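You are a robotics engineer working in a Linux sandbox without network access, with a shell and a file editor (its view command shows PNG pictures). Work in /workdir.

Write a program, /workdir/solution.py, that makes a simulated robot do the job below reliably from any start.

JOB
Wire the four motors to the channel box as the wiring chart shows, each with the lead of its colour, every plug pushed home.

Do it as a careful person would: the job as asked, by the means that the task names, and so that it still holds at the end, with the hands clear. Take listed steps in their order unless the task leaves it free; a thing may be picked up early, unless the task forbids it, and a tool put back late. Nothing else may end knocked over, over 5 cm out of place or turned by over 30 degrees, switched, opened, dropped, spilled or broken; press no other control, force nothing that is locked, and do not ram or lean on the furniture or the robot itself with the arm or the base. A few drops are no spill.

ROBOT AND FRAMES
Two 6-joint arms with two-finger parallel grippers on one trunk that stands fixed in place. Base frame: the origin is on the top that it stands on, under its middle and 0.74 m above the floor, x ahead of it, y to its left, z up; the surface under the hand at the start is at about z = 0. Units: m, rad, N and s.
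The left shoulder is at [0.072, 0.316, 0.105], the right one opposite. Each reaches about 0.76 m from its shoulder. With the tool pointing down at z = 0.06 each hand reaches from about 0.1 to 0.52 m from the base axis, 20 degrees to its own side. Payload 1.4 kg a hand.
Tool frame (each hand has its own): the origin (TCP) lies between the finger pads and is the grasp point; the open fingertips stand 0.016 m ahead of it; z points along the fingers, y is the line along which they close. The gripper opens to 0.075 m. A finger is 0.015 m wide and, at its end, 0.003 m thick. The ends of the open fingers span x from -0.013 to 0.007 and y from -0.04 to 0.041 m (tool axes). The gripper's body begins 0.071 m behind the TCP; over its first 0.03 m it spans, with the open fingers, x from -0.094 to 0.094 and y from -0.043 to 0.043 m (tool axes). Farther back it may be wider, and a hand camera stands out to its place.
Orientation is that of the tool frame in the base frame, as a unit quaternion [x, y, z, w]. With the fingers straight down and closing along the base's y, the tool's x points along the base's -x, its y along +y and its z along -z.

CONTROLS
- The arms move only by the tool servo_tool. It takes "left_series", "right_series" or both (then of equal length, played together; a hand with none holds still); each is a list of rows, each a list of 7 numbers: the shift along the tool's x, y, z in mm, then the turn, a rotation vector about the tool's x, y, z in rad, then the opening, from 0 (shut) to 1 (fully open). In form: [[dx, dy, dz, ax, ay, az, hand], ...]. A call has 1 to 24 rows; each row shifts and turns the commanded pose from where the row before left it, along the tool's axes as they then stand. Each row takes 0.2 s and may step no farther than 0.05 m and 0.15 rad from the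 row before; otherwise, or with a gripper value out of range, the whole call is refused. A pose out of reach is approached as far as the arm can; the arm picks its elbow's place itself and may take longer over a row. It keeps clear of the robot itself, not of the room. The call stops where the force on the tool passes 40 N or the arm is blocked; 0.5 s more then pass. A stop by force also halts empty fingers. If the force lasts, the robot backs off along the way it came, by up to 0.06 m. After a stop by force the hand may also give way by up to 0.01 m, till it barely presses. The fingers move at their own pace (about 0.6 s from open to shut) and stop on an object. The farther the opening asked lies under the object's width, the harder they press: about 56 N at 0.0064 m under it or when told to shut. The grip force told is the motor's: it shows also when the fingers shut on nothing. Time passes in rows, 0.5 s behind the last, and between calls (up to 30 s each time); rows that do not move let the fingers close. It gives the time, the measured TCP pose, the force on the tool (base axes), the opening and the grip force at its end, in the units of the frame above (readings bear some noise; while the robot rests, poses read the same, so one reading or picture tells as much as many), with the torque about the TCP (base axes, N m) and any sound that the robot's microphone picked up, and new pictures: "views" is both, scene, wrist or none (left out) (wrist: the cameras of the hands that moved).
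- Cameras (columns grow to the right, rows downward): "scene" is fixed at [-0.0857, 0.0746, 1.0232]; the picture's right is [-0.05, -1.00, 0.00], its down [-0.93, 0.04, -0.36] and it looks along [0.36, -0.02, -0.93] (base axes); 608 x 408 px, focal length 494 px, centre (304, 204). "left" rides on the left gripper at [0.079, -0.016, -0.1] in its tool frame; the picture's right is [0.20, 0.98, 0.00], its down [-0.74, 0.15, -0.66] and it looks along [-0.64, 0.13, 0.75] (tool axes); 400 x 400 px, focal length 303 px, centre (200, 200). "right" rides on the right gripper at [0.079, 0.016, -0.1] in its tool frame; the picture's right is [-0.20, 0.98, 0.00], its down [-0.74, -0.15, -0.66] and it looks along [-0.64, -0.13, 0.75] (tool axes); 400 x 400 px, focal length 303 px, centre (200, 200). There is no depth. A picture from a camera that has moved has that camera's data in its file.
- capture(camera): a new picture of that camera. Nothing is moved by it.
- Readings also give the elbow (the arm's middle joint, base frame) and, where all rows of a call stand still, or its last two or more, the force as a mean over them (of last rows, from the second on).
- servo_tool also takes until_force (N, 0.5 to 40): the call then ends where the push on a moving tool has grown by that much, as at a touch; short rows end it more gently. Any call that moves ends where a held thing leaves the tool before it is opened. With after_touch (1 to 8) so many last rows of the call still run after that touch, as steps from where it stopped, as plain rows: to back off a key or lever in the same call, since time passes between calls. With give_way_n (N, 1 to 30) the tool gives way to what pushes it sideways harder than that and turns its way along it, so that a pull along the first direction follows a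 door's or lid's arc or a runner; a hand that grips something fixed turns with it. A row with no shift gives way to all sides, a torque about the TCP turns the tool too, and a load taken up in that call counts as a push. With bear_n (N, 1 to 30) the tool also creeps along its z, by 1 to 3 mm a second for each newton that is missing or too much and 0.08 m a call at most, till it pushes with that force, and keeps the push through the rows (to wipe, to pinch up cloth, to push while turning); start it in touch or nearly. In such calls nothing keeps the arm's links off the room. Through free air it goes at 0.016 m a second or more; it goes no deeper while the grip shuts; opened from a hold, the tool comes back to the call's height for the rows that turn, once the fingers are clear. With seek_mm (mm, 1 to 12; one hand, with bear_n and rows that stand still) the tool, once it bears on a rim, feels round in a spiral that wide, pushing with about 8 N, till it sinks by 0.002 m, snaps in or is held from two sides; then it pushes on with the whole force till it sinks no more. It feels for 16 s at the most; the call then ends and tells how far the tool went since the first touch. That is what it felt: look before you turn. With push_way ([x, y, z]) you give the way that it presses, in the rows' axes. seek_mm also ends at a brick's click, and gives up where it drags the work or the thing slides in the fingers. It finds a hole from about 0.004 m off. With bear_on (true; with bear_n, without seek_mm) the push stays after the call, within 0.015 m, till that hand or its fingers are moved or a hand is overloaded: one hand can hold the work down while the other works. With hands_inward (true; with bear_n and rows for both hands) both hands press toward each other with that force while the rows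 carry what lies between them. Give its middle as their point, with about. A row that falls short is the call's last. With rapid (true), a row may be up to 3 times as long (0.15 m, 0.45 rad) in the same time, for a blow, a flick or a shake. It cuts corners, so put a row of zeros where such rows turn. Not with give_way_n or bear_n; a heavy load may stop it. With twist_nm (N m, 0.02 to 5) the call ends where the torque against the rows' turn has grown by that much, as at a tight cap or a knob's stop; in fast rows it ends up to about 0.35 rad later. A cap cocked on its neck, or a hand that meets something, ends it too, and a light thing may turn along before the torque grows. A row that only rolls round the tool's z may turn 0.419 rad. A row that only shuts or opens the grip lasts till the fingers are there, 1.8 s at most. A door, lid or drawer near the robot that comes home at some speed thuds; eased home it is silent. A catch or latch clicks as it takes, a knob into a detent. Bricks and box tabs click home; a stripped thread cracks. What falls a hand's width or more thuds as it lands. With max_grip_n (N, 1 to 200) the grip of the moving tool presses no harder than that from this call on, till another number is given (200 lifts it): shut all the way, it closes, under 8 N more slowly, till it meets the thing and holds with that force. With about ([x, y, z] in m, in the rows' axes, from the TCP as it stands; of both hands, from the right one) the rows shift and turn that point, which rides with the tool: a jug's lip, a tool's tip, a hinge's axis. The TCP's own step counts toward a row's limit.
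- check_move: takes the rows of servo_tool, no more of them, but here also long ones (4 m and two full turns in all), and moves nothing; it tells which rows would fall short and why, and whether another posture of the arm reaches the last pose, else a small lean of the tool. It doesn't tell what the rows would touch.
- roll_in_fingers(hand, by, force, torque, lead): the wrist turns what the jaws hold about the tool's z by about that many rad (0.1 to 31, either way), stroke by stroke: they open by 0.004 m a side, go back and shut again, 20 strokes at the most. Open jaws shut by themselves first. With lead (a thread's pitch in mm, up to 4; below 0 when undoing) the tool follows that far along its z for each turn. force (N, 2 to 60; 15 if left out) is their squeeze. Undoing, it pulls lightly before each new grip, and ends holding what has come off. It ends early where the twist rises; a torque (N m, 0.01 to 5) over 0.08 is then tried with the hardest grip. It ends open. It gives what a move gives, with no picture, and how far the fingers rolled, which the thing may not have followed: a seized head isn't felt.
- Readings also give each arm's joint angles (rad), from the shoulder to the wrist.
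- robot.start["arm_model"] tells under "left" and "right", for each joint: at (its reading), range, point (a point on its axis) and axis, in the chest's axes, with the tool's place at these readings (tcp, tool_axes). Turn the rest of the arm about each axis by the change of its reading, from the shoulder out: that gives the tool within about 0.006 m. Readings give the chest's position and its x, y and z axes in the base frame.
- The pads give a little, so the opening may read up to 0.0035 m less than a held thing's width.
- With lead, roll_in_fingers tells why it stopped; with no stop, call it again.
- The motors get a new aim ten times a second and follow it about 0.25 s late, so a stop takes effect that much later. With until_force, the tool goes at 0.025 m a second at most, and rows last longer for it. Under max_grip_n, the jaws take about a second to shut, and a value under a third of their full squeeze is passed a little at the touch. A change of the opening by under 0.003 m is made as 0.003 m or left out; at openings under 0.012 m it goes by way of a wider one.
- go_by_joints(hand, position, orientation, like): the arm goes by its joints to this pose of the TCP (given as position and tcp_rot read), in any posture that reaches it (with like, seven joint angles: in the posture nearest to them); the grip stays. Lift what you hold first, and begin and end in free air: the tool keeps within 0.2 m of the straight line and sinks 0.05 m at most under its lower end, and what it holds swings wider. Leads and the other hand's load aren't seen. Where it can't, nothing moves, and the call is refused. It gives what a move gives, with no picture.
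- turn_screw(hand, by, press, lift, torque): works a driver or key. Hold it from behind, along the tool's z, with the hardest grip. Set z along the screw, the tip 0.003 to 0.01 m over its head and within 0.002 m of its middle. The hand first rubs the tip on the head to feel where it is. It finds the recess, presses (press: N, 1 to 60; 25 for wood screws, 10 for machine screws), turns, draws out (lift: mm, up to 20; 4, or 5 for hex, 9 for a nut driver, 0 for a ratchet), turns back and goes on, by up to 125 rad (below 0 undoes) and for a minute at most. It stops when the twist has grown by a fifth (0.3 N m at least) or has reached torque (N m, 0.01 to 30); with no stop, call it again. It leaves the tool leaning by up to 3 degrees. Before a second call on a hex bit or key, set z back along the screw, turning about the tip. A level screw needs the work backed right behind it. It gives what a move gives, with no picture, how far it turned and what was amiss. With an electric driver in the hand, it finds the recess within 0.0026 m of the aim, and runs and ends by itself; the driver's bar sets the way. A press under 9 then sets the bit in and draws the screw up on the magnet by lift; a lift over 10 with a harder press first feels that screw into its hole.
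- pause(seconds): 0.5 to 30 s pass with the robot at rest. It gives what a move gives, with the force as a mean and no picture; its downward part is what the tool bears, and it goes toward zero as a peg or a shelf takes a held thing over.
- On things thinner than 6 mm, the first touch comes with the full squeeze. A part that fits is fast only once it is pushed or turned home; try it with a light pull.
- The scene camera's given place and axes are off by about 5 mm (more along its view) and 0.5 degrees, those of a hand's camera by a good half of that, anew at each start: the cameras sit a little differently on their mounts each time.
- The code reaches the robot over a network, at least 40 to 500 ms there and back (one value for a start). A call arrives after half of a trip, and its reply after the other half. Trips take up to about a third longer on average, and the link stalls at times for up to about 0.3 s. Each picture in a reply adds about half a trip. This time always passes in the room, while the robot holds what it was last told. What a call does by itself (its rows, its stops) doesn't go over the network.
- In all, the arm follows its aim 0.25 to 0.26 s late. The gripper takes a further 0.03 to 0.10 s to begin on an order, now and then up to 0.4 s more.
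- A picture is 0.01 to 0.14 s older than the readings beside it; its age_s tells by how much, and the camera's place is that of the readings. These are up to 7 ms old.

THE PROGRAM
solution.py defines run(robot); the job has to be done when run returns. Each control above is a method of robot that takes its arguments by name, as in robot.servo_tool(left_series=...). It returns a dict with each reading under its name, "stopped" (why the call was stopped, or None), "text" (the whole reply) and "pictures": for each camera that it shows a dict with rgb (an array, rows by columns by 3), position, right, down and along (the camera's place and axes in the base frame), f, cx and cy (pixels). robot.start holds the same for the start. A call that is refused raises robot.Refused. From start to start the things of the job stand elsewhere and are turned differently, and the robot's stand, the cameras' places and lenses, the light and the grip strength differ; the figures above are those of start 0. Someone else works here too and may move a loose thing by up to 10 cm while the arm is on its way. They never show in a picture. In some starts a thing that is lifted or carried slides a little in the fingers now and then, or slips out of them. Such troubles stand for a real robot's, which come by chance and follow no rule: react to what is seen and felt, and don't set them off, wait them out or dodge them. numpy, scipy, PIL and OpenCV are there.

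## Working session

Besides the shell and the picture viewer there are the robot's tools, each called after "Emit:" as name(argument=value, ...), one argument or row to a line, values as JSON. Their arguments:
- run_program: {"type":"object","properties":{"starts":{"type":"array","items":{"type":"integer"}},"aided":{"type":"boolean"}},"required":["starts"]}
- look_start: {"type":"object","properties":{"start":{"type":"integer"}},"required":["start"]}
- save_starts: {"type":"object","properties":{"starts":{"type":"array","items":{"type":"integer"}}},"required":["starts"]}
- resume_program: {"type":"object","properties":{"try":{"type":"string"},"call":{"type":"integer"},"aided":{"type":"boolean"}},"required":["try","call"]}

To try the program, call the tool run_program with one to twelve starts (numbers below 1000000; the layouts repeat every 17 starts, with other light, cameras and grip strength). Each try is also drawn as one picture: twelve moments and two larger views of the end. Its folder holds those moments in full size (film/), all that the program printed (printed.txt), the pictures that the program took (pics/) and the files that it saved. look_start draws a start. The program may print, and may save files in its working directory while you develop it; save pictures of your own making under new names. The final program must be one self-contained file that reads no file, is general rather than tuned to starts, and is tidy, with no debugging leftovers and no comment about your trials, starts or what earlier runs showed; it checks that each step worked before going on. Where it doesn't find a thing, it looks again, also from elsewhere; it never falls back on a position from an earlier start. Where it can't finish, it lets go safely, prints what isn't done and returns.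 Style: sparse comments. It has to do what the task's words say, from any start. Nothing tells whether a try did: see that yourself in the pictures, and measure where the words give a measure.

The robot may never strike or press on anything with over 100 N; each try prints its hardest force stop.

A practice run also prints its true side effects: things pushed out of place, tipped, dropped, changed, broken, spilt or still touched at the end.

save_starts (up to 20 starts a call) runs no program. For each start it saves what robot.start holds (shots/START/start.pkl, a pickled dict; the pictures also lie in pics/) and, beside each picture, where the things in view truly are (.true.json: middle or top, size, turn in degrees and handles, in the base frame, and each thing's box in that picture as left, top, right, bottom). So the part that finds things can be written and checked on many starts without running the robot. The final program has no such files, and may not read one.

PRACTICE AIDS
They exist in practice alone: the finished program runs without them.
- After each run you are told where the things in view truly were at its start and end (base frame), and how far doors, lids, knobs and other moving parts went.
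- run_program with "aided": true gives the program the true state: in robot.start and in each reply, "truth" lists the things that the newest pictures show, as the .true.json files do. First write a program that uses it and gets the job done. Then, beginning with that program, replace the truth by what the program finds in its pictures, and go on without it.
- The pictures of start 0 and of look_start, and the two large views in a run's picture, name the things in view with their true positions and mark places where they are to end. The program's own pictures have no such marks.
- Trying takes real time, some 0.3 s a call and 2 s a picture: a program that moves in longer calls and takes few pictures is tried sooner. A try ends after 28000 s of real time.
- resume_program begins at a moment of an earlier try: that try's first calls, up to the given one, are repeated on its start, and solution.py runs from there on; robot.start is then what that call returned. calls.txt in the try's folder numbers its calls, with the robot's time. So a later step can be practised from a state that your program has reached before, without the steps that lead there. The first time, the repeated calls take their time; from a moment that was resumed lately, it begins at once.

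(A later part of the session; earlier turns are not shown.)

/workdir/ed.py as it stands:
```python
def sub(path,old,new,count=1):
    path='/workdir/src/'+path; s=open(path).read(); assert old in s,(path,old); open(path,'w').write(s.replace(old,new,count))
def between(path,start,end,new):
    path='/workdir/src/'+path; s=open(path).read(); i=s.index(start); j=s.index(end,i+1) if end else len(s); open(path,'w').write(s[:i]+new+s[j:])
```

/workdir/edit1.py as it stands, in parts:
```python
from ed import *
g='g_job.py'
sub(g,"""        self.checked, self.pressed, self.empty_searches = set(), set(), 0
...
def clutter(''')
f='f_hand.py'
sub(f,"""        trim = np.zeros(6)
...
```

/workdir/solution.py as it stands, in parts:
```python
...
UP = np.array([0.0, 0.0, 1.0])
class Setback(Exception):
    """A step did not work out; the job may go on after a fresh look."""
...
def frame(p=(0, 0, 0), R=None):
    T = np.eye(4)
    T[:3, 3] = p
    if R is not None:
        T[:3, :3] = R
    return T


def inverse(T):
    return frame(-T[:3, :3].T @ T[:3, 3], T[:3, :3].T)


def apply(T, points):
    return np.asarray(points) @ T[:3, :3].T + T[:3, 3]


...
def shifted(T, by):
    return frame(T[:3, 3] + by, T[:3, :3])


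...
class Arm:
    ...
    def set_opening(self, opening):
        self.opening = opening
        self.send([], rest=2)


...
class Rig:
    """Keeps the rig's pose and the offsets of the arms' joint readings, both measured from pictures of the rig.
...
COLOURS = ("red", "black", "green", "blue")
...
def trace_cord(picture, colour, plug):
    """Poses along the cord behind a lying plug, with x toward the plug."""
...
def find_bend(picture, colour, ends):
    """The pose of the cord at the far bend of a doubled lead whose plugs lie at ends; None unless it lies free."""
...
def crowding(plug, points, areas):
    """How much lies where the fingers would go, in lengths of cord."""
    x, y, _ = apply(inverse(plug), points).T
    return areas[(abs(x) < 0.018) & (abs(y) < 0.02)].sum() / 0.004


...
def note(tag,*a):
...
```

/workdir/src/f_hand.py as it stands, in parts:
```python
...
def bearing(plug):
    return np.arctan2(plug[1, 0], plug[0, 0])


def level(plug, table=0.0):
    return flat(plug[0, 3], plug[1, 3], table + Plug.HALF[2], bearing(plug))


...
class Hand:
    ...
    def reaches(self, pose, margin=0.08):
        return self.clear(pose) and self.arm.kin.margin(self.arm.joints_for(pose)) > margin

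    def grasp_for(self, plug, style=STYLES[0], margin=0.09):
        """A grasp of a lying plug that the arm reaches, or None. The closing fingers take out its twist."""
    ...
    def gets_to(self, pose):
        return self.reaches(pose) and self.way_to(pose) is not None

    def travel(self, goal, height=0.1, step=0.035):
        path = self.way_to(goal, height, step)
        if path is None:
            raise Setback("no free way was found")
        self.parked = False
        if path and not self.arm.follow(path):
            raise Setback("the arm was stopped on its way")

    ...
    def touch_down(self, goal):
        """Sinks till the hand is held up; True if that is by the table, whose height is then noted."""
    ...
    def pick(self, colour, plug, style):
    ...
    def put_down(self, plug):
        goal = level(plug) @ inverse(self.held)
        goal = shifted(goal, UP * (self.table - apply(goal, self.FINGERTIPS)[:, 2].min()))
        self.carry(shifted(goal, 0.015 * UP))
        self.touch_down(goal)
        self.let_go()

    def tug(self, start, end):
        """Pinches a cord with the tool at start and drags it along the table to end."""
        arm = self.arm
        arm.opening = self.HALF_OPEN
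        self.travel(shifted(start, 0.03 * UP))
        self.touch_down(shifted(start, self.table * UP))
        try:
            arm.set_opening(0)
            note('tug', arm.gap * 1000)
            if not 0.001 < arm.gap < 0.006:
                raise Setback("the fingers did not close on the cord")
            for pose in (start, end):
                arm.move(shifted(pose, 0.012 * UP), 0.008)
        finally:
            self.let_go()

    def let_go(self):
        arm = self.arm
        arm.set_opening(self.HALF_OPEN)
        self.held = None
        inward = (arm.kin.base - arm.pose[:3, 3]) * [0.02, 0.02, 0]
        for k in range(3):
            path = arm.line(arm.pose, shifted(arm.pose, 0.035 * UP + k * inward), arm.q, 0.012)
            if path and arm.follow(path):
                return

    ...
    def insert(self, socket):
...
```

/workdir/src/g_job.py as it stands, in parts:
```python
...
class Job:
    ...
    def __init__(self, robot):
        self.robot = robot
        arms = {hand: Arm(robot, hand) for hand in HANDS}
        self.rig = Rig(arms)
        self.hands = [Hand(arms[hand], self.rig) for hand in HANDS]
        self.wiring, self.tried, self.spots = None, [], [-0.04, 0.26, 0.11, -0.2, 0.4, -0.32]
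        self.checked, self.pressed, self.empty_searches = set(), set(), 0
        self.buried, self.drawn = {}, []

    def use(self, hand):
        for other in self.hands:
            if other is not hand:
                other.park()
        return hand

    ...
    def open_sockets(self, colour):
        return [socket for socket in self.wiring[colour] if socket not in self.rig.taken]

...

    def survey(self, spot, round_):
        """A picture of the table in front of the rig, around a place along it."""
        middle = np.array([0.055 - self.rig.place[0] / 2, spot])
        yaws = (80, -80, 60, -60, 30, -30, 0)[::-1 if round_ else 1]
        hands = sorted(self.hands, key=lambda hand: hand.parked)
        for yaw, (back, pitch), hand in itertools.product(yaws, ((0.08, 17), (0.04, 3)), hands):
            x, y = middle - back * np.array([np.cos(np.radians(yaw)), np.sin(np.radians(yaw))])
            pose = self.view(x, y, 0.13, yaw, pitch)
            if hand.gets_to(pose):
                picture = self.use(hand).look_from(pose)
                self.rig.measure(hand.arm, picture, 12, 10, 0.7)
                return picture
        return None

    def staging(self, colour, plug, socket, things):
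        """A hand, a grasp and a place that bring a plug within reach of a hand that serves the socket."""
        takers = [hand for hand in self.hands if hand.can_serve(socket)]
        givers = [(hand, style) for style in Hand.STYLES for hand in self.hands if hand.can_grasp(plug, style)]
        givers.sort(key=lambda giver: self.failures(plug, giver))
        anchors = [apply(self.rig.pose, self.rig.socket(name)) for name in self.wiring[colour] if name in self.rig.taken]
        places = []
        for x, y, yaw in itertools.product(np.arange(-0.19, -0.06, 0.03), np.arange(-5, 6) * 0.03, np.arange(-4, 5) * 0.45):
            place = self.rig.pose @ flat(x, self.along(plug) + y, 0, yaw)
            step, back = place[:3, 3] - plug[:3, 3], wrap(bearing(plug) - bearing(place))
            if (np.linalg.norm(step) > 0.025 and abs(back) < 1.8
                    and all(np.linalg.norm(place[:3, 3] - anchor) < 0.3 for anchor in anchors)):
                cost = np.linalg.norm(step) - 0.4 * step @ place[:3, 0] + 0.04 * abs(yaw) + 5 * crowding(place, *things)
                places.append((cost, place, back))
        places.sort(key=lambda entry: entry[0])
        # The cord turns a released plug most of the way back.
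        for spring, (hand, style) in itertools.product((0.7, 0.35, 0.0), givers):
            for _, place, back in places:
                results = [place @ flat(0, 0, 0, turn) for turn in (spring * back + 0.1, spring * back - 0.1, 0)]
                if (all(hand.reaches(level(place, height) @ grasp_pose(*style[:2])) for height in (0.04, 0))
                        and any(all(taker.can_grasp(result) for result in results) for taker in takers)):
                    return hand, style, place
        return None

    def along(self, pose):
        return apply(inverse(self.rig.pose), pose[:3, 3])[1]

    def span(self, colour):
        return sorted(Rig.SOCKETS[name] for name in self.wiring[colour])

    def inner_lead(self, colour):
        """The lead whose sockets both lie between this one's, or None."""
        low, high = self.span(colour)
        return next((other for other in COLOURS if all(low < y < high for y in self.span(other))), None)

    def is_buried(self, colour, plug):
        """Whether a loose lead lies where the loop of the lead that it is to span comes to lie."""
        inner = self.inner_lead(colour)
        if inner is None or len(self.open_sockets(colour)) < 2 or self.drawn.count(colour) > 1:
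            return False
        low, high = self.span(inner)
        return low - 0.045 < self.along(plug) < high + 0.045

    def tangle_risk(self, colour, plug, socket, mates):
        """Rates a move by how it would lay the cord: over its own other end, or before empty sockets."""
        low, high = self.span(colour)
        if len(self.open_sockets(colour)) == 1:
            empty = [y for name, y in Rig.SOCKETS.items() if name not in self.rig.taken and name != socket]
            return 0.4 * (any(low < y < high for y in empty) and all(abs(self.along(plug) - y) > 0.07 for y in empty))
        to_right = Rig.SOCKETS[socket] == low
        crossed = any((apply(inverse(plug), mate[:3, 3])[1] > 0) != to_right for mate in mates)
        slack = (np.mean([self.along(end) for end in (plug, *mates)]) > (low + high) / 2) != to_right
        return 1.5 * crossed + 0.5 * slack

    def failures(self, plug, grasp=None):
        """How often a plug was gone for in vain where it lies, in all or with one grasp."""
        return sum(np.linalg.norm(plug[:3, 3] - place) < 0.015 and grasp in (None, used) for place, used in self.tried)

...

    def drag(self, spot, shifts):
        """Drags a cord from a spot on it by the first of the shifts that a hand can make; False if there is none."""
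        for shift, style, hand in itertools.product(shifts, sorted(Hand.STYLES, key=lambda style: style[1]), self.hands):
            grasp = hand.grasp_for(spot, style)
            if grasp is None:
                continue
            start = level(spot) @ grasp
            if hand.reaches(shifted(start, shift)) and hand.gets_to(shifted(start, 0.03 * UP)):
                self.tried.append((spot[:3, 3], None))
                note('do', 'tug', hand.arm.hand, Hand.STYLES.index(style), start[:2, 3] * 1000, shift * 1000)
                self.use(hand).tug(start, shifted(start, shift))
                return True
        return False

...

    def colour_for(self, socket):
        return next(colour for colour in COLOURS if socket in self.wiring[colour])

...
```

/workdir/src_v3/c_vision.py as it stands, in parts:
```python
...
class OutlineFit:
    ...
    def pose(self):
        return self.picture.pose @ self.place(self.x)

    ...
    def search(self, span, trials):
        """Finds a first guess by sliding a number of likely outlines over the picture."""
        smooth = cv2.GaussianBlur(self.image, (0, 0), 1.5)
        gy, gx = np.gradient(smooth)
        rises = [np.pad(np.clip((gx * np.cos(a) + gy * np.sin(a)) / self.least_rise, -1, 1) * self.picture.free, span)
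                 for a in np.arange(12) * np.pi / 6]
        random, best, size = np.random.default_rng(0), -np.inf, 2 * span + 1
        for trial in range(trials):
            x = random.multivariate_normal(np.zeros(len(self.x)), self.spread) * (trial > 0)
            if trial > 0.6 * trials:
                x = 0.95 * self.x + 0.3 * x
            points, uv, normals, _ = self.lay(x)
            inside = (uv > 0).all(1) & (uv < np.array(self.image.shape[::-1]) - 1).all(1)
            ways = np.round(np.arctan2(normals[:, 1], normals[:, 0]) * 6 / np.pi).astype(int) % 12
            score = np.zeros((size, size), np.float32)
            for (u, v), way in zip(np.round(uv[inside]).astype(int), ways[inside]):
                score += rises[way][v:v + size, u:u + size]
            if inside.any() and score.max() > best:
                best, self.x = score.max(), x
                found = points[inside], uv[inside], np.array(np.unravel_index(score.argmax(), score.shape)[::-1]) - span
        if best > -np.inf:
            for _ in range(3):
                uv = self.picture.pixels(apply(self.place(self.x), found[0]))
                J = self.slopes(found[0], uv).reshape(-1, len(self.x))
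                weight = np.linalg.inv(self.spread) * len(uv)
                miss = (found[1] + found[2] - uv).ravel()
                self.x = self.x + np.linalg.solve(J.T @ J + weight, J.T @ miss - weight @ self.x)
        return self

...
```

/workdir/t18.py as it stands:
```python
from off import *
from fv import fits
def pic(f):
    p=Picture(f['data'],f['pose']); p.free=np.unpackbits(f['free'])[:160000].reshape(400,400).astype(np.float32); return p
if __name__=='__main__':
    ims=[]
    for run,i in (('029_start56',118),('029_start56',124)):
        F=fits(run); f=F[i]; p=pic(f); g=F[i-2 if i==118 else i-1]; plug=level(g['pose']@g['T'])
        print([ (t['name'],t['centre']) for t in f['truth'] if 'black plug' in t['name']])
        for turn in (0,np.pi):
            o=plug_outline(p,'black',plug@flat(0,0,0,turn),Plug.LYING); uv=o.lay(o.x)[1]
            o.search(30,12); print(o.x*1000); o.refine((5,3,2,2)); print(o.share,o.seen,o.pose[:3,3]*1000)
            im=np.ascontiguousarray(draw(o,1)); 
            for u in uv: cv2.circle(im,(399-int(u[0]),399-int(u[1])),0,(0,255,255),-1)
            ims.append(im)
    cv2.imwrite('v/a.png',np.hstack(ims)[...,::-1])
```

View /workdir/v/a.png

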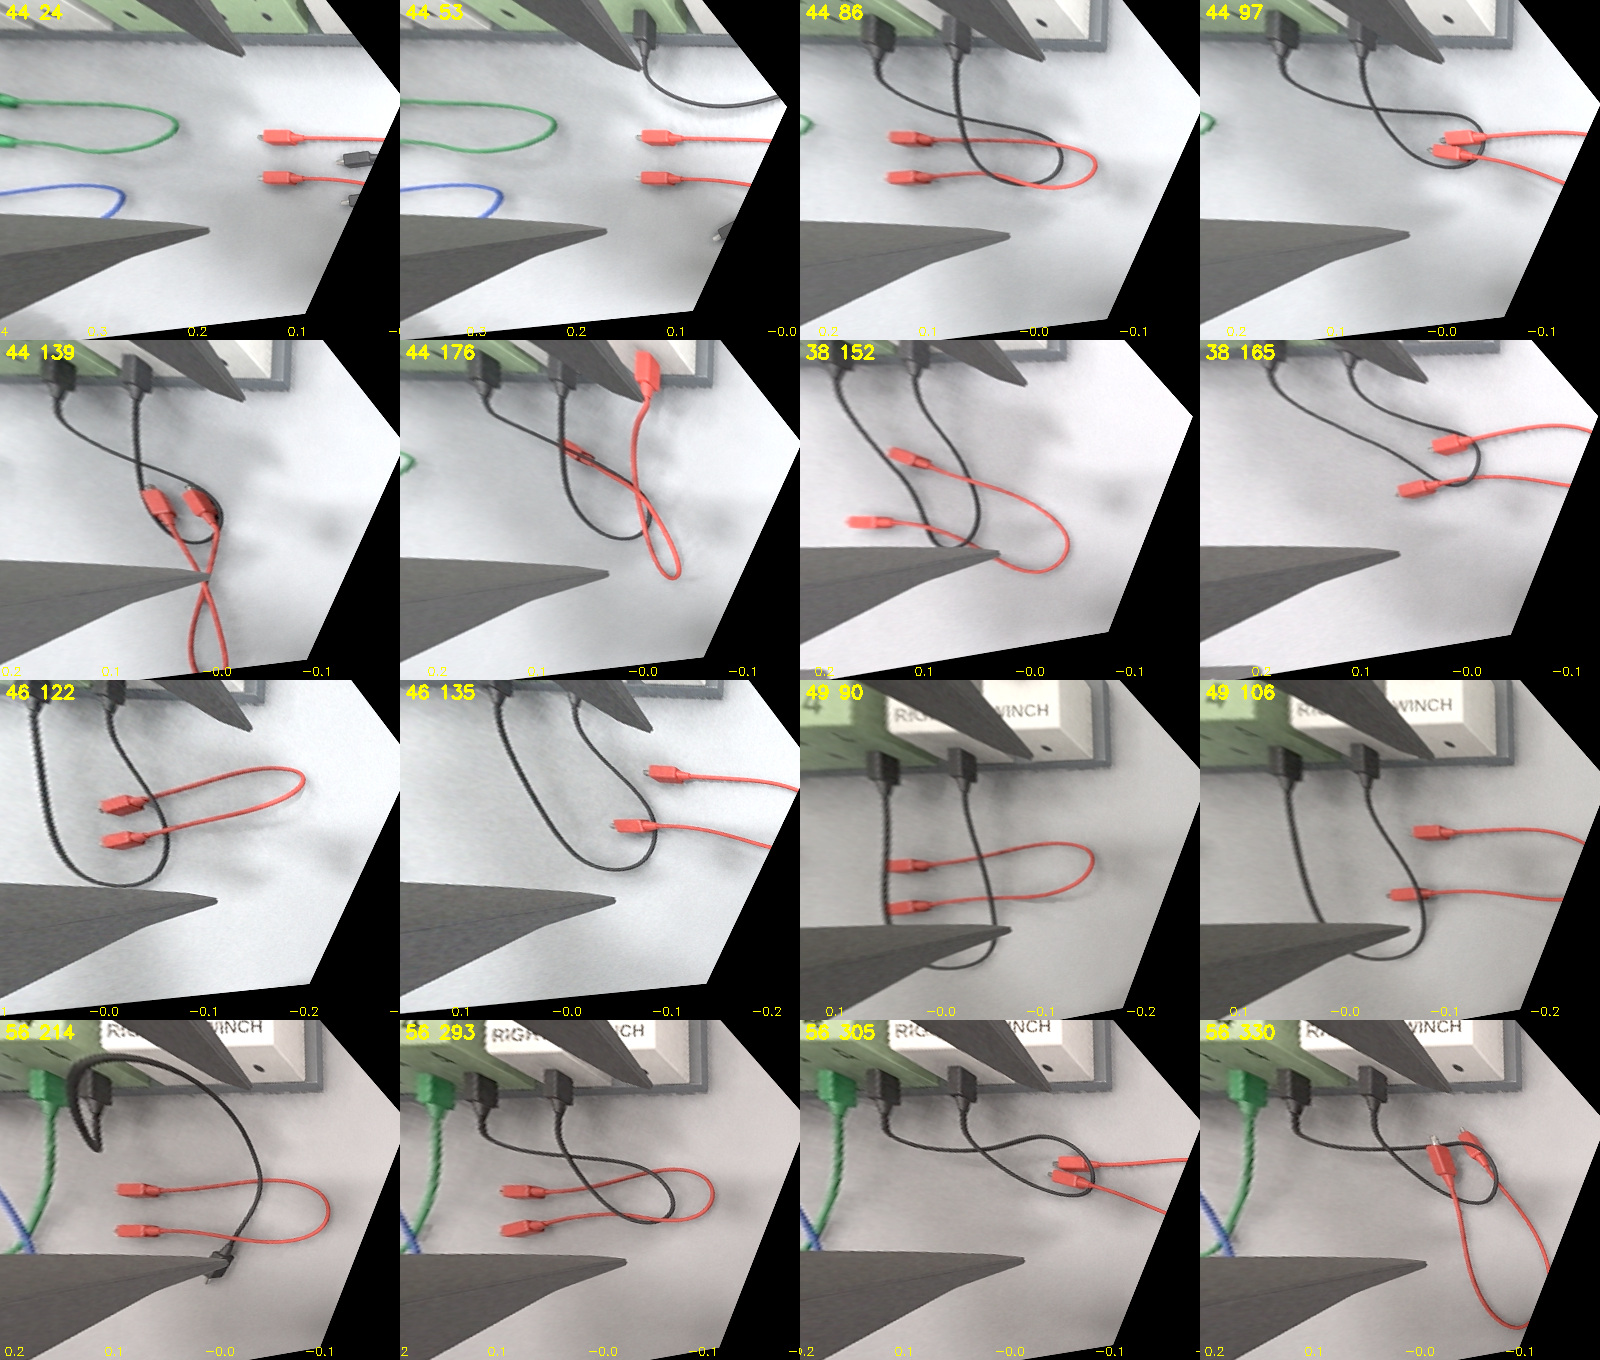

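```bash
cd /workdir; cat > edit2.py <<'E'
from ed import *
g='g_job.py'
sub(g,"[-0.04, 0.26, 0.11, -0.2, 0.4, -0.32]","[-0.09, 0.26, 0.1, -0.23, 0.4, -0.34]")
sub(g,"self.buried, self.drawn = {}, []","self.buried, self.lifts = {}, dict.fromkeys(COLOURS, 2)")
sub(g,'''    def survey(self, spot, round_):
        """A picture of the table in front of the rig, around a place along it."""
        middle = np.array([0.055 - self.rig.place[0] / 2, spot])
''','''    def survey(self, spot, round_=0, depth=None):
        """A picture of the table in front of the rig, around a place along it."""
        middle = np.array([depth or 0.055 - self.rig.place[0] / 2, spot])
''')
sub(g,"or self.drawn.count(colour) > 1:","or not self.lifts[colour]:")
sub(g,'''        to_right = Rig.SOCKETS[socket] == low
        crossed = any((apply(inverse(plug), mate[:3, 3])[1] > 0) != to_right for mate in mates)
        slack = (np.mean([self.along(end) for end in (plug, *mates)]) > (low + high) / 2) != to_right
        return 1.5 * crossed + 0.5 * slack
''','''        to_right, risk = Rig.SOCKETS[socket] == low, 0.0
        for mate in mates:
            mate_side, goal_side = apply(inverse(plug), [mate[:3, 3], apply(self.rig.pose, self.rig.socket(socket))])[:, 1]
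            risk += 1.5 * ((mate_side > 0) != to_right) + 0.7 * (mate_side * goal_side > 0)
        return risk if mates else 0.3 + 0.02 * (not to_right)
''')
sub(g,"cost = np.linalg.norm(step) - 0.4 * step @ place[:3, 0] + 0.04 * abs(yaw) + 5 * crowding(place, *things)",
 "cost = (np.linalg.norm(step) - 0.4 * step @ place[:3, 0] + 0.04 * abs(yaw) + 5 * crowding(place, *things)\n                        + 0.6 * len(anchors) * abs(self.along(place) - Rig.SOCKETS[socket]))")
between(g,"    def drag(","    def colour_for(",'''    def drag(self, spot, ways):
        """Pinches a cord at a spot and leads it along the first way, a list of shifts, that a hand can go."""
        for way, style, hand in itertools.product(ways, sorted(Hand.STYLES, key=lambda style: style[1]), self.hands):
            grasp = hand.grasp_for(spot, style)
            if grasp is None:
                continue
            stops = [shifted(level(spot) @ grasp, shift) for shift in (np.zeros(3), *way)]
            if all(hand.reaches(stop) for stop in stops) and hand.gets_to(shifted(stops[0], 0.03 * UP)):
                self.tried.append((spot[:3, 3], None))
                note('do', 'tug', hand.arm.hand, Hand.STYLES.index(style), *[stop[:3, 3] * 1000 for stop in stops])
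                self.use(hand).tug(stops)
                return True
        return False

    def pull_out(self, cord):
        """Drags a plug toward the open table by its cord; False if no hand gets at that either."""
        for spot in sorted(cord, key=self.failures):
            offs = [(back, apply(inverse(self.rig.pose) @ spot, (-back, 0, 0))[0] - x)
                    for back in (0.06, 0.03) for x in (-0.12, -0.09, -0.15)]
            if self.drag(spot, [[-back * spot[:3, 0] - np.clip(off, -0.1, 0.1) * self.rig.pose[:3, 0]] for back, off in offs]):
                return True
        return False

    def lift_out(self, colour):
        """Lifts a lead by its bend from under the inner lead's loop and lays it down beside that."""
        ends = frame(np.mean([plug[:3, 3] for plug in self.buried[colour]], 0), level(self.buried[colour][0])[:3, :3])
        self.lifts[colour] -= 1
        picture = self.survey(self.along(ends @ frame((-0.17, 0, 0))), 1 - self.lifts[colour])
        bend = picture and find_bend(picture, colour, ends)
        if bend is None:
            raise Setback(f"the bend of the {colour} lead does not lie free")
        side = 1 if self.along(bend) > self.along(ends) else -1
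        edge = self.span(self.inner_lead(colour))[side > 0]
        ways = [apply(self.rig.pose, [(x, edge + side * y, z) for y, z in ((peel, 0.21), (0.08, 0.21), (last, 0))]) - bend[:3, 3]
                for last, peel, x in itertools.product((0.28, 0.25), (-0.03, 0.01, 0.05, 0.08), (-0.12, -0.09))]
        if not self.drag(bend, ways):
            raise Setback(f"the bend of the {colour} lead is out of reach")
        self.lifts[colour] = 0
        self.spots.insert(0, edge + side * 0.1)

    def options(self, spot, round_):
        """A picture around a spot and the moves in it; a lead is begun only after a look for both its plugs."""
        picture = self.survey(spot, round_)
        moves = self.moves(picture) if picture else []
        for colour, plug, *_ in moves[:1]:
            if len(self.open_sockets(colour)) == 2 and all(move[1] is plug for move in moves if move[0] == colour):
                closer = self.survey(self.along(plug) - 0.02, round_, apply(inverse(self.rig.pose), plug[:3, 3])[0])
                if closer and (found := self.moves(closer)):
                    return closer, found
        return picture, moves

    def advance(self):
        """Finds a loose plug and puts it into its socket, or else nearer to the hand that can."""
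        cords = []
        for round_, spot in itertools.product(range(2), list(self.spots)):
            for colour in filter(self.lifts.get, self.buried):
                if not self.open_sockets(self.inner_lead(colour)):
                    return self.lift_out(colour)
            picture, moves = self.options(spot, round_)
            for colour, plug, socket, hand, things in moves:
                move = (hand, Hand.STYLES[0], None) if hand else self.staging(colour, plug, socket, things)
                if not move or self.failures(plug) > 3:
                    cords.append(trace_cord(picture, colour, level(plug)))
                    continue
                hand, style, place = move
                self.spots.insert(0, self.spots.pop(self.spots.index(spot)))
                self.tried.append((plug[:3, 3], (hand, style)))
                note('do', colour, socket, hand.arm.hand, plug[:2, 3] * 1000, np.degrees(bearing(plug)), *([] if place is None else [Hand.STYLES.index(style), 'to', place[:2, 3] * 1000, np.degrees(bearing(place))]))
                self.use(hand).pick(colour, plug, style)
                return hand.insert(socket) if place is None else hand.put_down(place)
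        for colour in filter(self.lifts.get, self.buried):
            return self.lift_out(colour)
        if not any(self.pull_out(cord) for cord in sorted(cords, key=len, reverse=True)):
            self.empty_searches += 1
            self.rig.lost, self.tried = True, []
            raise Setback("no loose plug was found within reach")

''')
f='f_hand.py'
between(f,"    def tug(","    def let_go(",'''    def tug(self, stops):
        """Pinches a lying cord with the tool at the first stop and takes it to the others in turn."""
        arm = self.arm
        arm.opening = self.HALF_OPEN
        self.travel(shifted(stops[0], 0.03 * UP))
        self.touch_down(shifted(stops[0], self.table * UP))
        try:
            arm.set_opening(0)
            for stop in stops:
                note('tug', arm.gap * 1000)
                if not 0.0005 < arm.gap < 0.0045:
                    raise Setback("the fingers did not keep hold of the cord")
                arm.move(shifted(stop, 0.012 * UP), 0.01)
        finally:
            self.let_go()

''')
sub('c_vision.py',"""            if inside.any() and score.max() > best:
                best, self.x = score.max(), x
""","""            if inside.any() and score.max() / len(uv) > best:
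                best, self.x = score.max() / len(uv), x
""")
E
python edit2.py; cat > part.sh <<'E'
sh mk.sh; cat >> solution.py <<'F'
_adv=Job.advance
def _a(self):
    if not self.open_sockets('red') and not self.open_sockets('black'):
        self.survey(-0.12); self.empty_searches=3; return
    _adv(self)
Job.advance=_a
F
E
sh part.sh; python t18.py
```

```text
[('black plug', [0.333, 0.073, 0.028]), ('black plug', [0.175, -0.008, 0.006])]
[  4.97  -0.83   1.98 -35.59  -6.24 -17.29]
0.8481012658227848 79 [171.7   -2.27   7.76]
[   0.24    0.71   -0.44  -20.16   -8.35 -170.1 ]
0.4931506849315068 73 [176.12  -4.53   6.1 ]
[('black plug', [0.333, 0.073, 0.028]), ('black plug', [0.175, -0.008, 0.006])]
[  4.82  -1.33   1.9  -36.24  -5.98 -20.02]
0.8481012658227848 79 [171.84  -1.8    7.6 ]
[   0.79    1.07   -0.64  -20.35  -13.2  -172.71]
0.5131578947368421 76 [176.88  -5.11   6.44]
```

Emit:
run_program(
  starts=[44,45,38,56,46,49],
  aided=true,
)

```text
start 44: the program ran to its end; ended at 328 s after 168 calls; force stops 0; side effects: none; picture: runs/030_start44/film.png
truly, at the start (base frame, m): blue lead middle [0.225, 0.346, 0.01]; blue plug middle [0.197, 0.452, 0.006], turned 27.0 degrees; blue plug middle [0.236, 0.457, 0.006], turned 15.0 degrees; red lead middle [0.273, 0.012, 0.01]; red plug middle [0.259, 0.12, 0.006], turned 19.0 degrees; red plug middle [0.299, 0.12, 0.006], turned 9.0 degrees; green lead middle [0.308, 0.296, 0.01]; green plug middle [0.296, 0.405, 0.006], turned 18.0 degrees; green plug middle [0.336, 0.403, 0.006], turned 5.0 degrees; black lead middle [0.269, -0.068, 0.01]; black plug middle [0.238, 0.038, 0.006], turned 29.0 degrees; black plug middle [0.278, 0.043, 0.006], turned 0.0 degrees; motor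 test rig middle [0.439, 0.174, 0.045], turned -91.0 degrees; teal club t-shirt middle [0.319, -0.381, 0.032], its own corners (two of the hem, then the upper outer ends) [[0.315, -0.302, 0.001], [0.323, -0.374, 0.001], [0.221, -0.43, 0.001], [0.396, -0.326, 0.001]], the middle of its top edge [0.297, -0.465, 0.005], 20% lying open; wiring chart middle [0.608, 0.184, 0.133], turned -87.0 degrees
truly, at the end (base frame, m): blue lead middle [0.225, 0.346, 0.01]; blue plug middle [0.197, 0.452, 0.006], turned 27.0 degrees; blue plug middle [0.236, 0.457, 0.006], turned 15.0 degrees; red lead middle [0.289, 0.083, 0.021]; red plug middle [0.384, 0.195, 0.028], turned -158.0 degrees; red plug middle [0.381, -0.03, 0.028], turned -133.0 degrees; green lead middle [0.308, 0.296, 0.01]; green plug middle [0.296, 0.405, 0.006], turned 18.0 degrees; green plug middle [0.336, 0.403, 0.006], turned 7.0 degrees; black lead middle [0.275, 0.078, 0.015]; black plug middle [0.382, 0.115, 0.028], turned -90.0 degrees; black plug middle [0.382, 0.045, 0.028], turned -4.0 degrees; teal club t-shirt middle [0.319, -0.381, 0.032], its own corners (two of the hem, then the upper outer ends) [[0.315, -0.302, 0.001], [0.323, -0.374, 0.001], [0.221, -0.43, 0.001], [0.396, -0.326, 0.001]], the middle of its top edge [0.297, -0.465, 0.005], 20% lying open; motor test rig middle [0.439, 0.174, 0.045], turned -91.0 degrees; wiring chart middle [0.608, 0.184, 0.133], turned -87.0 degrees
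Setback: the bend of the red lead does not lie free.
Setback: the bend of the red lead does not lie free.
Not done: no plug is in FAN, LEFT, 1, 3.

start 45: the program ran to its end; ended at 1993 s after 874 calls; force stops 0; side effects: none; picture: runs/030_start45/film.png
truly, at the start (base frame, m): blue lead middle [0.217, 0.351, 0.01]; blue plug middle [0.201, 0.46, 0.006], turned 20.0 degrees; blue plug middle [0.241, 0.46, 0.006], turned 8.0 degrees; red lead middle [0.286, -0.038, 0.01]; red plug middle [0.261, 0.069, 0.006], turned 25.0 degrees; red plug middle [0.3, 0.072, 0.006], turned 13.0 degrees; green lead middle [0.281, 0.36, 0.01]; green plug middle [0.284, 0.47, 0.006], turned 10.0 degrees; green plug middle [0.324, 0.463, 0.006], turned -2.0 degrees; black lead middle [0.207, -0.015, 0.01]; black plug middle [0.188, 0.093, 0.006], turned 22.0 degrees; black plug middle [0.228, 0.094, 0.006], turned 9.0 degrees; teal club t-shirt middle [0.319, -0.381, 0.032], its own corners (two of the hem, then the upper outer ends) [[0.315, -0.302, 0.001], [0.323, -0.374, 0.001], [0.221, -0.43, 0.001], [0.396, -0.326, 0.001]], the middle of its top edge [0.297, -0.465, 0.005], 20% lying open; motor test rig middle [0.434, 0.134, 0.045], turned -91.0 degrees
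truly, at the end (base frame, m): blue lead middle [0.273, 0.238, 0.021]; blue plug middle [0.382, 0.265, 0.028], turned 78.0 degrees; blue plug middle [0.38, 0.195, 0.028], turned -30.0 degrees; red lead middle [0.283, 0.043, 0.019]; red plug middle [0.379, 0.155, 0.027], turned 9.0 degrees; red plug middle [0.374, -0.07, 0.028], turned 39.0 degrees; green lead middle [0.288, 0.23, 0.016]; green plug middle [0.383, 0.34, 0.028], turned -90.0 degrees; green plug middle [0.378, 0.115, 0.027], turned 20.0 degrees; black lead middle [0.292, 0.001, 0.022]; black plug middle [0.379, 0.04, 0.014], turned -70.0 degrees; black plug middle [0.376, 0.005, 0.029], turned -170.0 degrees; teal club t-shirt middle [0.322, -0.382, 0.031], its own corners (two of the hem, then the upper outer ends) [[0.315, -0.302, 0.001], [0.323, -0.374, 0.001], [0.221, -0.43, 0.001], [0.396, -0.326, 0.001]], the middle of its top edge [0.297, -0.465, 0.005], 21% lying open; motor test rig middle [0.435, 0.134, 0.045], turned -91.0 degrees; wiring chart middle [0.595, 0.232, 0.133], turned -90.0 degrees
Setback: the black plug is not where it was.
Setback: the black plug is not where it was.
Setback: the black plug is not where it was.
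Setback: the black plug is not where it was.
Setback: the black plug is not where it was.
Setback: the black plug is not where it was.
Setback: the fingers did not keep hold of the cord.
Setback: the black plug is not where it was.
Setback: the black plug is not where it was.
Setback: no loose plug was found within reach.
Setback: the black plug is not where it was.
Setback: the black plug is not where it was.
Setback: no loose plug was found within reach.
Setback: no loose plug was found within reach.
Not done: no plug is in 4.

start 38: the program ran to its end; ended at 487 s after 264 calls; force stops 0; side effects: none; picture: runs/030_start38/film.png
truly, at the start (base frame, m): blue lead middle [0.217, 0.401, 0.01]; blue plug middle [0.241, 0.51, 0.006], turned 8.0 degrees; red lead middle [0.32, 0.003, 0.006]; red plug middle [0.248, 0.086, 0.008], turned 34.0 degrees; red plug middle [0.279, 0.105, 0.006], turned -21.0 degrees; green lead middle [0.294, 0.376, 0.01]; green plug middle [0.283, 0.485, 0.006], turned 17.0 degrees; green plug middle [0.323, 0.483, 0.006], turned 5.0 degrees; black lead middle [0.285, 0.076, 0.005]; black plug middle [0.245, 0.179, 0.006], turned -76.0 degrees; black plug middle [0.284, 0.187, 0.006], turned -9.0 degrees; teal club t-shirt middle [0.319, -0.331, 0.032], its own corners (two of the hem, then the upper outer ends) [[0.315, -0.252, 0.001], [0.323, -0.324, 0.001], [0.221, -0.38, 0.001], [0.396, -0.276, 0.001]], the middle of its top edge [0.297, -0.415, 0.005], 20% lying open; motor test rig middle [0.445, 0.2, 0.045], turned -90.0 degrees; wiring chart middle [0.6, 0.2, 0.133], turned -90.0 degrees
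truly, at the end (base frame, m): blue lead middle [0.217, 0.401, 0.01]; blue plug middle [0.202, 0.51, 0.006], turned 20.0 degrees; blue plug middle [0.241, 0.51, 0.006], turned 8.0 degrees; red lead middle [0.297, 0.107, 0.018]; red plug middle [0.39, 0.22, 0.028], turned 34.0 degrees; red plug middle [0.39, -0.005, 0.028], turned 162.0 degrees; green lead middle [0.294, 0.376, 0.01]; green plug middle [0.283, 0.485, 0.006], turned 17.0 degrees; green plug middle [0.323, 0.483, 0.006], turned 5.0 degrees; black lead middle [0.285, 0.094, 0.012]; black plug middle [0.39, 0.14, 0.028], turned -58.0 degrees; black plug middle [0.39, 0.07, 0.028], turned -10.0 degrees; teal club t-shirt middle [0.319, -0.331, 0.032], its own corners (two of the hem, then the upper outer ends) [[0.315, -0.252, 0.001], [0.323, -0.324, 0.001], [0.221, -0.38, 0.001], [0.396, -0.276, 0.001]], the middle of its top edge [0.297, -0.415, 0.005], 20% lying open; motor test rig middle [0.446, 0.2, 0.045], turned -90.0 degrees; wiring chart middle [0.6, 0.2, 0.133], turned -90.0 degrees
Setback: the fingers did not keep hold of the cord.
Not done: no plug is in FAN, LEFT, 1, 3.

start 56: the program ran to its end; ended at 1387 s after 630 calls; force stops 0; side effects: none; picture: runs/030_start56/film.png
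truly, at the start (base frame, m): blue lead middle [0.159, 0.289, 0.01]; blue plug middle [0.148, 0.398, 0.006], turned 18.0 degrees; blue plug middle [0.188, 0.396, 0.006], turned 5.0 degrees; red lead middle [0.228, -0.039, 0.005]; red plug middle [0.209, 0.07, 0.006], turned 20.0 degrees; red plug middle [0.249, 0.07, 0.006], turned 9.0 degrees; green lead middle [0.283, 0.279, 0.01]; black lead middle [0.199, -0.123, 0.009]; black plug middle [0.136, -0.033, 0.006], turned 46.0 degrees; black plug middle [0.173, -0.016, 0.006], turned 50.0 degrees; motor test rig middle [0.388, 0.134, 0.045], turned -89.0 degrees; wiring chart middle [0.55, 0.142, 0.133], turned -90.0 degrees; teal club t-shirt middle [0.269, -0.431, 0.032], its own corners (two of the hem, then the upper outer ends) [[0.265, -0.352, 0.001], [0.273, -0.424, 0.001], [0.171, -0.48, 0.001], [0.346, -0.376, 0.001]], the middle of its top edge [0.247, -0.515, 0.005], 20% lying open
truly, at the end (base frame, m): blue lead middle [0.25, 0.193, 0.02]; blue plug middle [0.348, 0.25, 0.028], turned 9.0 degrees; blue plug middle [0.361, 0.181, 0.028], turned -37.0 degrees; red lead middle [0.319, 0.018, 0.019]; red plug middle [0.369, 0.142, 0.029], turned 29.0 degrees; red plug middle [0.411, -0.078, 0.028], turned -173.0 degrees; green lead middle [0.264, 0.196, 0.018]; green plug middle [0.334, 0.324, 0.028], turned -11.0 degrees; green plug middle [0.376, 0.103, 0.028], turned -34.0 degrees; black lead middle [0.31, -0.014, 0.01]; black plug middle [0.383, 0.063, 0.028], turned -64.0 degrees; black plug middle [0.396, -0.005, 0.028], turned -74.0 degrees; teal club t-shirt middle [0.269, -0.431, 0.032], its own corners (two of the hem, then the upper outer ends) [[0.265, -0.352, 0.001], [0.273, -0.424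, 0.001], [0.171, -0.48, 0.001], [0.346, -0.376, 0.001]], the middle of its top edge [0.247, -0.515, 0.005], 20% lying open; motor test rig middle [0.428, 0.133, 0.045], turned -79.0 degrees; wiring chart middle [0.577, 0.152, 0.133], turned -83.0 degrees
Setback: the bend of the red lead is out of reach.
Setback: the bend of the red lead does not lie free.
Setback: the rig is not where it was.
Setback: the rig is not where it was.
Setback: the red plug is not where it was.
Setback: the red plug is not where it was.
Setback: the red plug is not where it was.
Setback: the red plug is not where it was.
Setback: the red plug is not where it was.
Setback: the red plug is not where it was.
Setback: the red plug lies out of this hand's reach.
All eight plugs are home.

start 46: the program ran to its end; ended at 379 s after 170 calls; force stops 0; side effects: none; picture: runs/030_start46/film.png
truly, at the start (base frame, m): blue lead middle [0.215, 0.259, 0.01]; blue plug middle [0.2, 0.367, 0.006], turned 20.0 degrees; blue plug middle [0.24, 0.367, 0.006], turned 8.0 degrees; red lead middle [0.303, -0.124, 0.01]; red plug middle [0.254, -0.027, 0.006], turned 39.0 degrees; red plug middle [0.292, -0.014, 0.006], turned 27.0 degrees; green lead middle [0.292, 0.307, 0.01]; green plug middle [0.276, 0.415, 0.006], turned 20.0 degrees; green plug middle [0.316, 0.415, 0.006], turned 8.0 degrees; black lead middle [0.24, -0.028, 0.01]; black plug middle [0.243, 0.081, 0.006], turned 10.0 degrees; black plug middle [0.282, 0.074, 0.006], turned -3.0 degrees; teal club t-shirt middle [0.319, -0.431, 0.032], its own corners (two of the hem, then the upper outer ends) [[0.315, -0.352, 0.001], [0.323, -0.424, 0.001], [0.221, -0.48, 0.001], [0.396, -0.376, 0.001]],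 the middle of its top edge [0.297, -0.515, 0.005], 20% lying open; motor test rig middle [0.445, 0.1, 0.045], turned -90.0 degrees; wiring chart middle [0.605, 0.101, 0.133], turned -91.0 degrees
truly, at the end (base frame, m): blue lead middle [0.215, 0.259, 0.01]; blue plug middle [0.2, 0.367, 0.006], turned 20.0 degrees; blue plug middle [0.24, 0.367, 0.006], turned 8.0 degrees; red lead middle [0.297, 0.006, 0.023]; red plug middle [0.39, 0.12, 0.028], turned 64.0 degrees; red plug middle [0.39, -0.105, 0.028], turned -141.0 degrees; green lead middle [0.292, 0.307, 0.01]; green plug middle [0.276, 0.415, 0.006], turned 20.0 degrees; green plug middle [0.316, 0.415, 0.006], turned 8.0 degrees; black lead middle [0.282, 0.008, 0.019]; black plug middle [0.39, 0.04, 0.028], turned -39.0 degrees; black plug middle [0.39, -0.03, 0.028], turned -23.0 degrees; teal club t-shirt middle [0.319, -0.431, 0.032], its own corners (two of the hem, then the upper outer ends) [[0.315, -0.352, 0.001], [0.323, -0.424, 0.001], [0.221, -0.48, 0.001], [0.396, -0.376, 0.001]], the middle of its top edge [0.297, -0.515, 0.005], 20% lying open; motor test rig middle [0.446, 0.1, 0.045], turned -90.0 degrees
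Not done: no plug is in FAN, LEFT, 1, 3.

start 49: the program ran to its end; ended at 307 s after 152 calls; force stops 0; side effects: none; picture: runs/030_start49/film.png
truly, at the start (base frame, m): blue lead middle [0.167, 0.251, 0.01]; blue plug middle [0.191, 0.36, 0.006], turned 8.0 degrees; red lead middle [0.225, -0.089, 0.01]; red plug middle [0.209, 0.02, 0.006], turned 20.0 degrees; red plug middle [0.249, 0.02, 0.006], turned 8.0 degrees; green lead middle [0.26, 0.214, 0.01]; green plug middle [0.239, 0.321, 0.006], turned 23.0 degrees; green plug middle [0.279, 0.323, 0.006], turned 10.0 degrees; black lead middle [0.15, -0.103, 0.01]; black plug middle [0.139, 0.006, 0.006], turned 18.0 degrees; black plug middle [0.179, 0.004, 0.006], turned 5.0 degrees; motor test rig middle [0.386, 0.064, 0.045], turned -89.0 degrees; teal club t-shirt middle [0.269, -0.481, 0.032], its own corners (two of the hem, then the upper outer ends) [[0.265, -0.402, 0.001], [0.273, -0.474, 0.001], [0.171, -0.53, 0.001], [0.346, -0.426, 0.001]], the middle of its top edge [0.247, -0.565, 0.005], 20% lying open; wiring chart middle [0.557, 0.027, 0.133], turned -92.0 degrees
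truly, at the end (base frame, m): blue lead middle [0.167, 0.251, 0.01]; blue plug middle [0.152, 0.36, 0.006], turned 20.0 degrees; blue plug middle [0.191, 0.36, 0.006], turned 8.0 degrees; red lead middle [0.24, -0.033, 0.018]; red plug middle [0.331, 0.082, 0.028], turned -145.0 degrees; red plug middle [0.335, -0.142, 0.028], turned 15.0 degrees; green lead middle [0.26, 0.214, 0.01]; green plug middle [0.239, 0.321, 0.006], turned 23.0 degrees; green plug middle [0.279, 0.323, 0.006], turned 10.0 degrees; black lead middle [0.225, -0.037, 0.022]; black plug middle [0.332, 0.002, 0.028], turned 9.0 degrees; black plug middle [0.334, -0.067, 0.028], turned 4.0 degrees; teal club t-shirt middle [0.269, -0.481, 0.032], its own corners (two of the hem, then the upper outer ends) [[0.265, -0.402, 0.001], [0.273, -0.474, 0.001], [0.171, -0.53, 0.001], [0.346, -0.426, 0.001]], the middle of its top edge [0.247, -0.565, 0.005], 20% lying open; motor test rig middle [0.387, 0.063, 0.045], turned -89.0 degrees; wiring chart middle [0.557, 0.027, 0.133], turned -92.0 degrees
Setback: the bend of the red lead is out of reach.
Setback: the bend of the red lead does not lie free.
Not done: no plug is in FAN, LEFT, 1, 3.
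```

```bash
cd /workdir; ls; wc -l src/*.py; cat mk.sh part.sh lg.sh; ls runs | tail -8
```

```text
F.pkl
G.pkl
P.pkl
V.pkl
an1.py
an2.py
an3.py
ba.py
ba2.py
ba3.py
ba4.py
c1.py
ds.py
e10.py
e11.py
e12.py
e13.py
e14.py
e2.py
e3.py
e4.py
e5.py
e6.py
e7.py
e8.py
e9.py
ed.py
edit1.py
edit2.py
exparm.py
expbase.py
film.py
fing.py
fmt.py
fv.py
kin.py
lg.sh
mk.sh
mont.py
off.py
p1.py
p2.py
p3.py
part.sh
pics
reach.py
runs
shots
show.py
solution.py
src
src_v1
src_v2
src_v3
start0
t1.py
t10.py
t11.py
t12.py
t13.py
t14.py
t15.py
t16.py
t17.py
t18.py
t19.py
t2.py
t20.py
t3.py
t4.py
t5.py
t6.py
t7.py
t8.py
t9.py
top.py
v
views.pkl
vis.py
   67 src/a_head.py
  163 src/b_arm.py
  217 src/c_vision.py
  138 src/d_rig.py
   51 src/dev.py
  143 src/e_plug.py
  406 src/f_hand.py
  351 src/g_job.py
 1536 total
cat src/[a-h]_*.py src/dev.py > solution.py; python -c "import ast;ast.parse(open('solution.py').read())"
sh mk.sh; cat >> solution.py <<'F'
_adv=Job.advance
def _a(self):
    if not self.open_sockets('red') and not self.open_sockets('black'):
        self.survey(-0.12); self.empty_searches=3; return
    _adv(self)
Job.advance=_a
F
for d in runs/$1*; do echo "== $d"; grep -E -A${3:-0} --no-group-separator " (${2:-do|SETBACK|STOP|CRASH|inspect|pressed|HEARD pop|result [^ ]+ [^ ]+ [^ ]+ False})" $d/out.txt | cut -c1-170; done
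029_start49
029_start56
030_start38
030_start44
030_start45
030_start46
030_start49
030_start56
```

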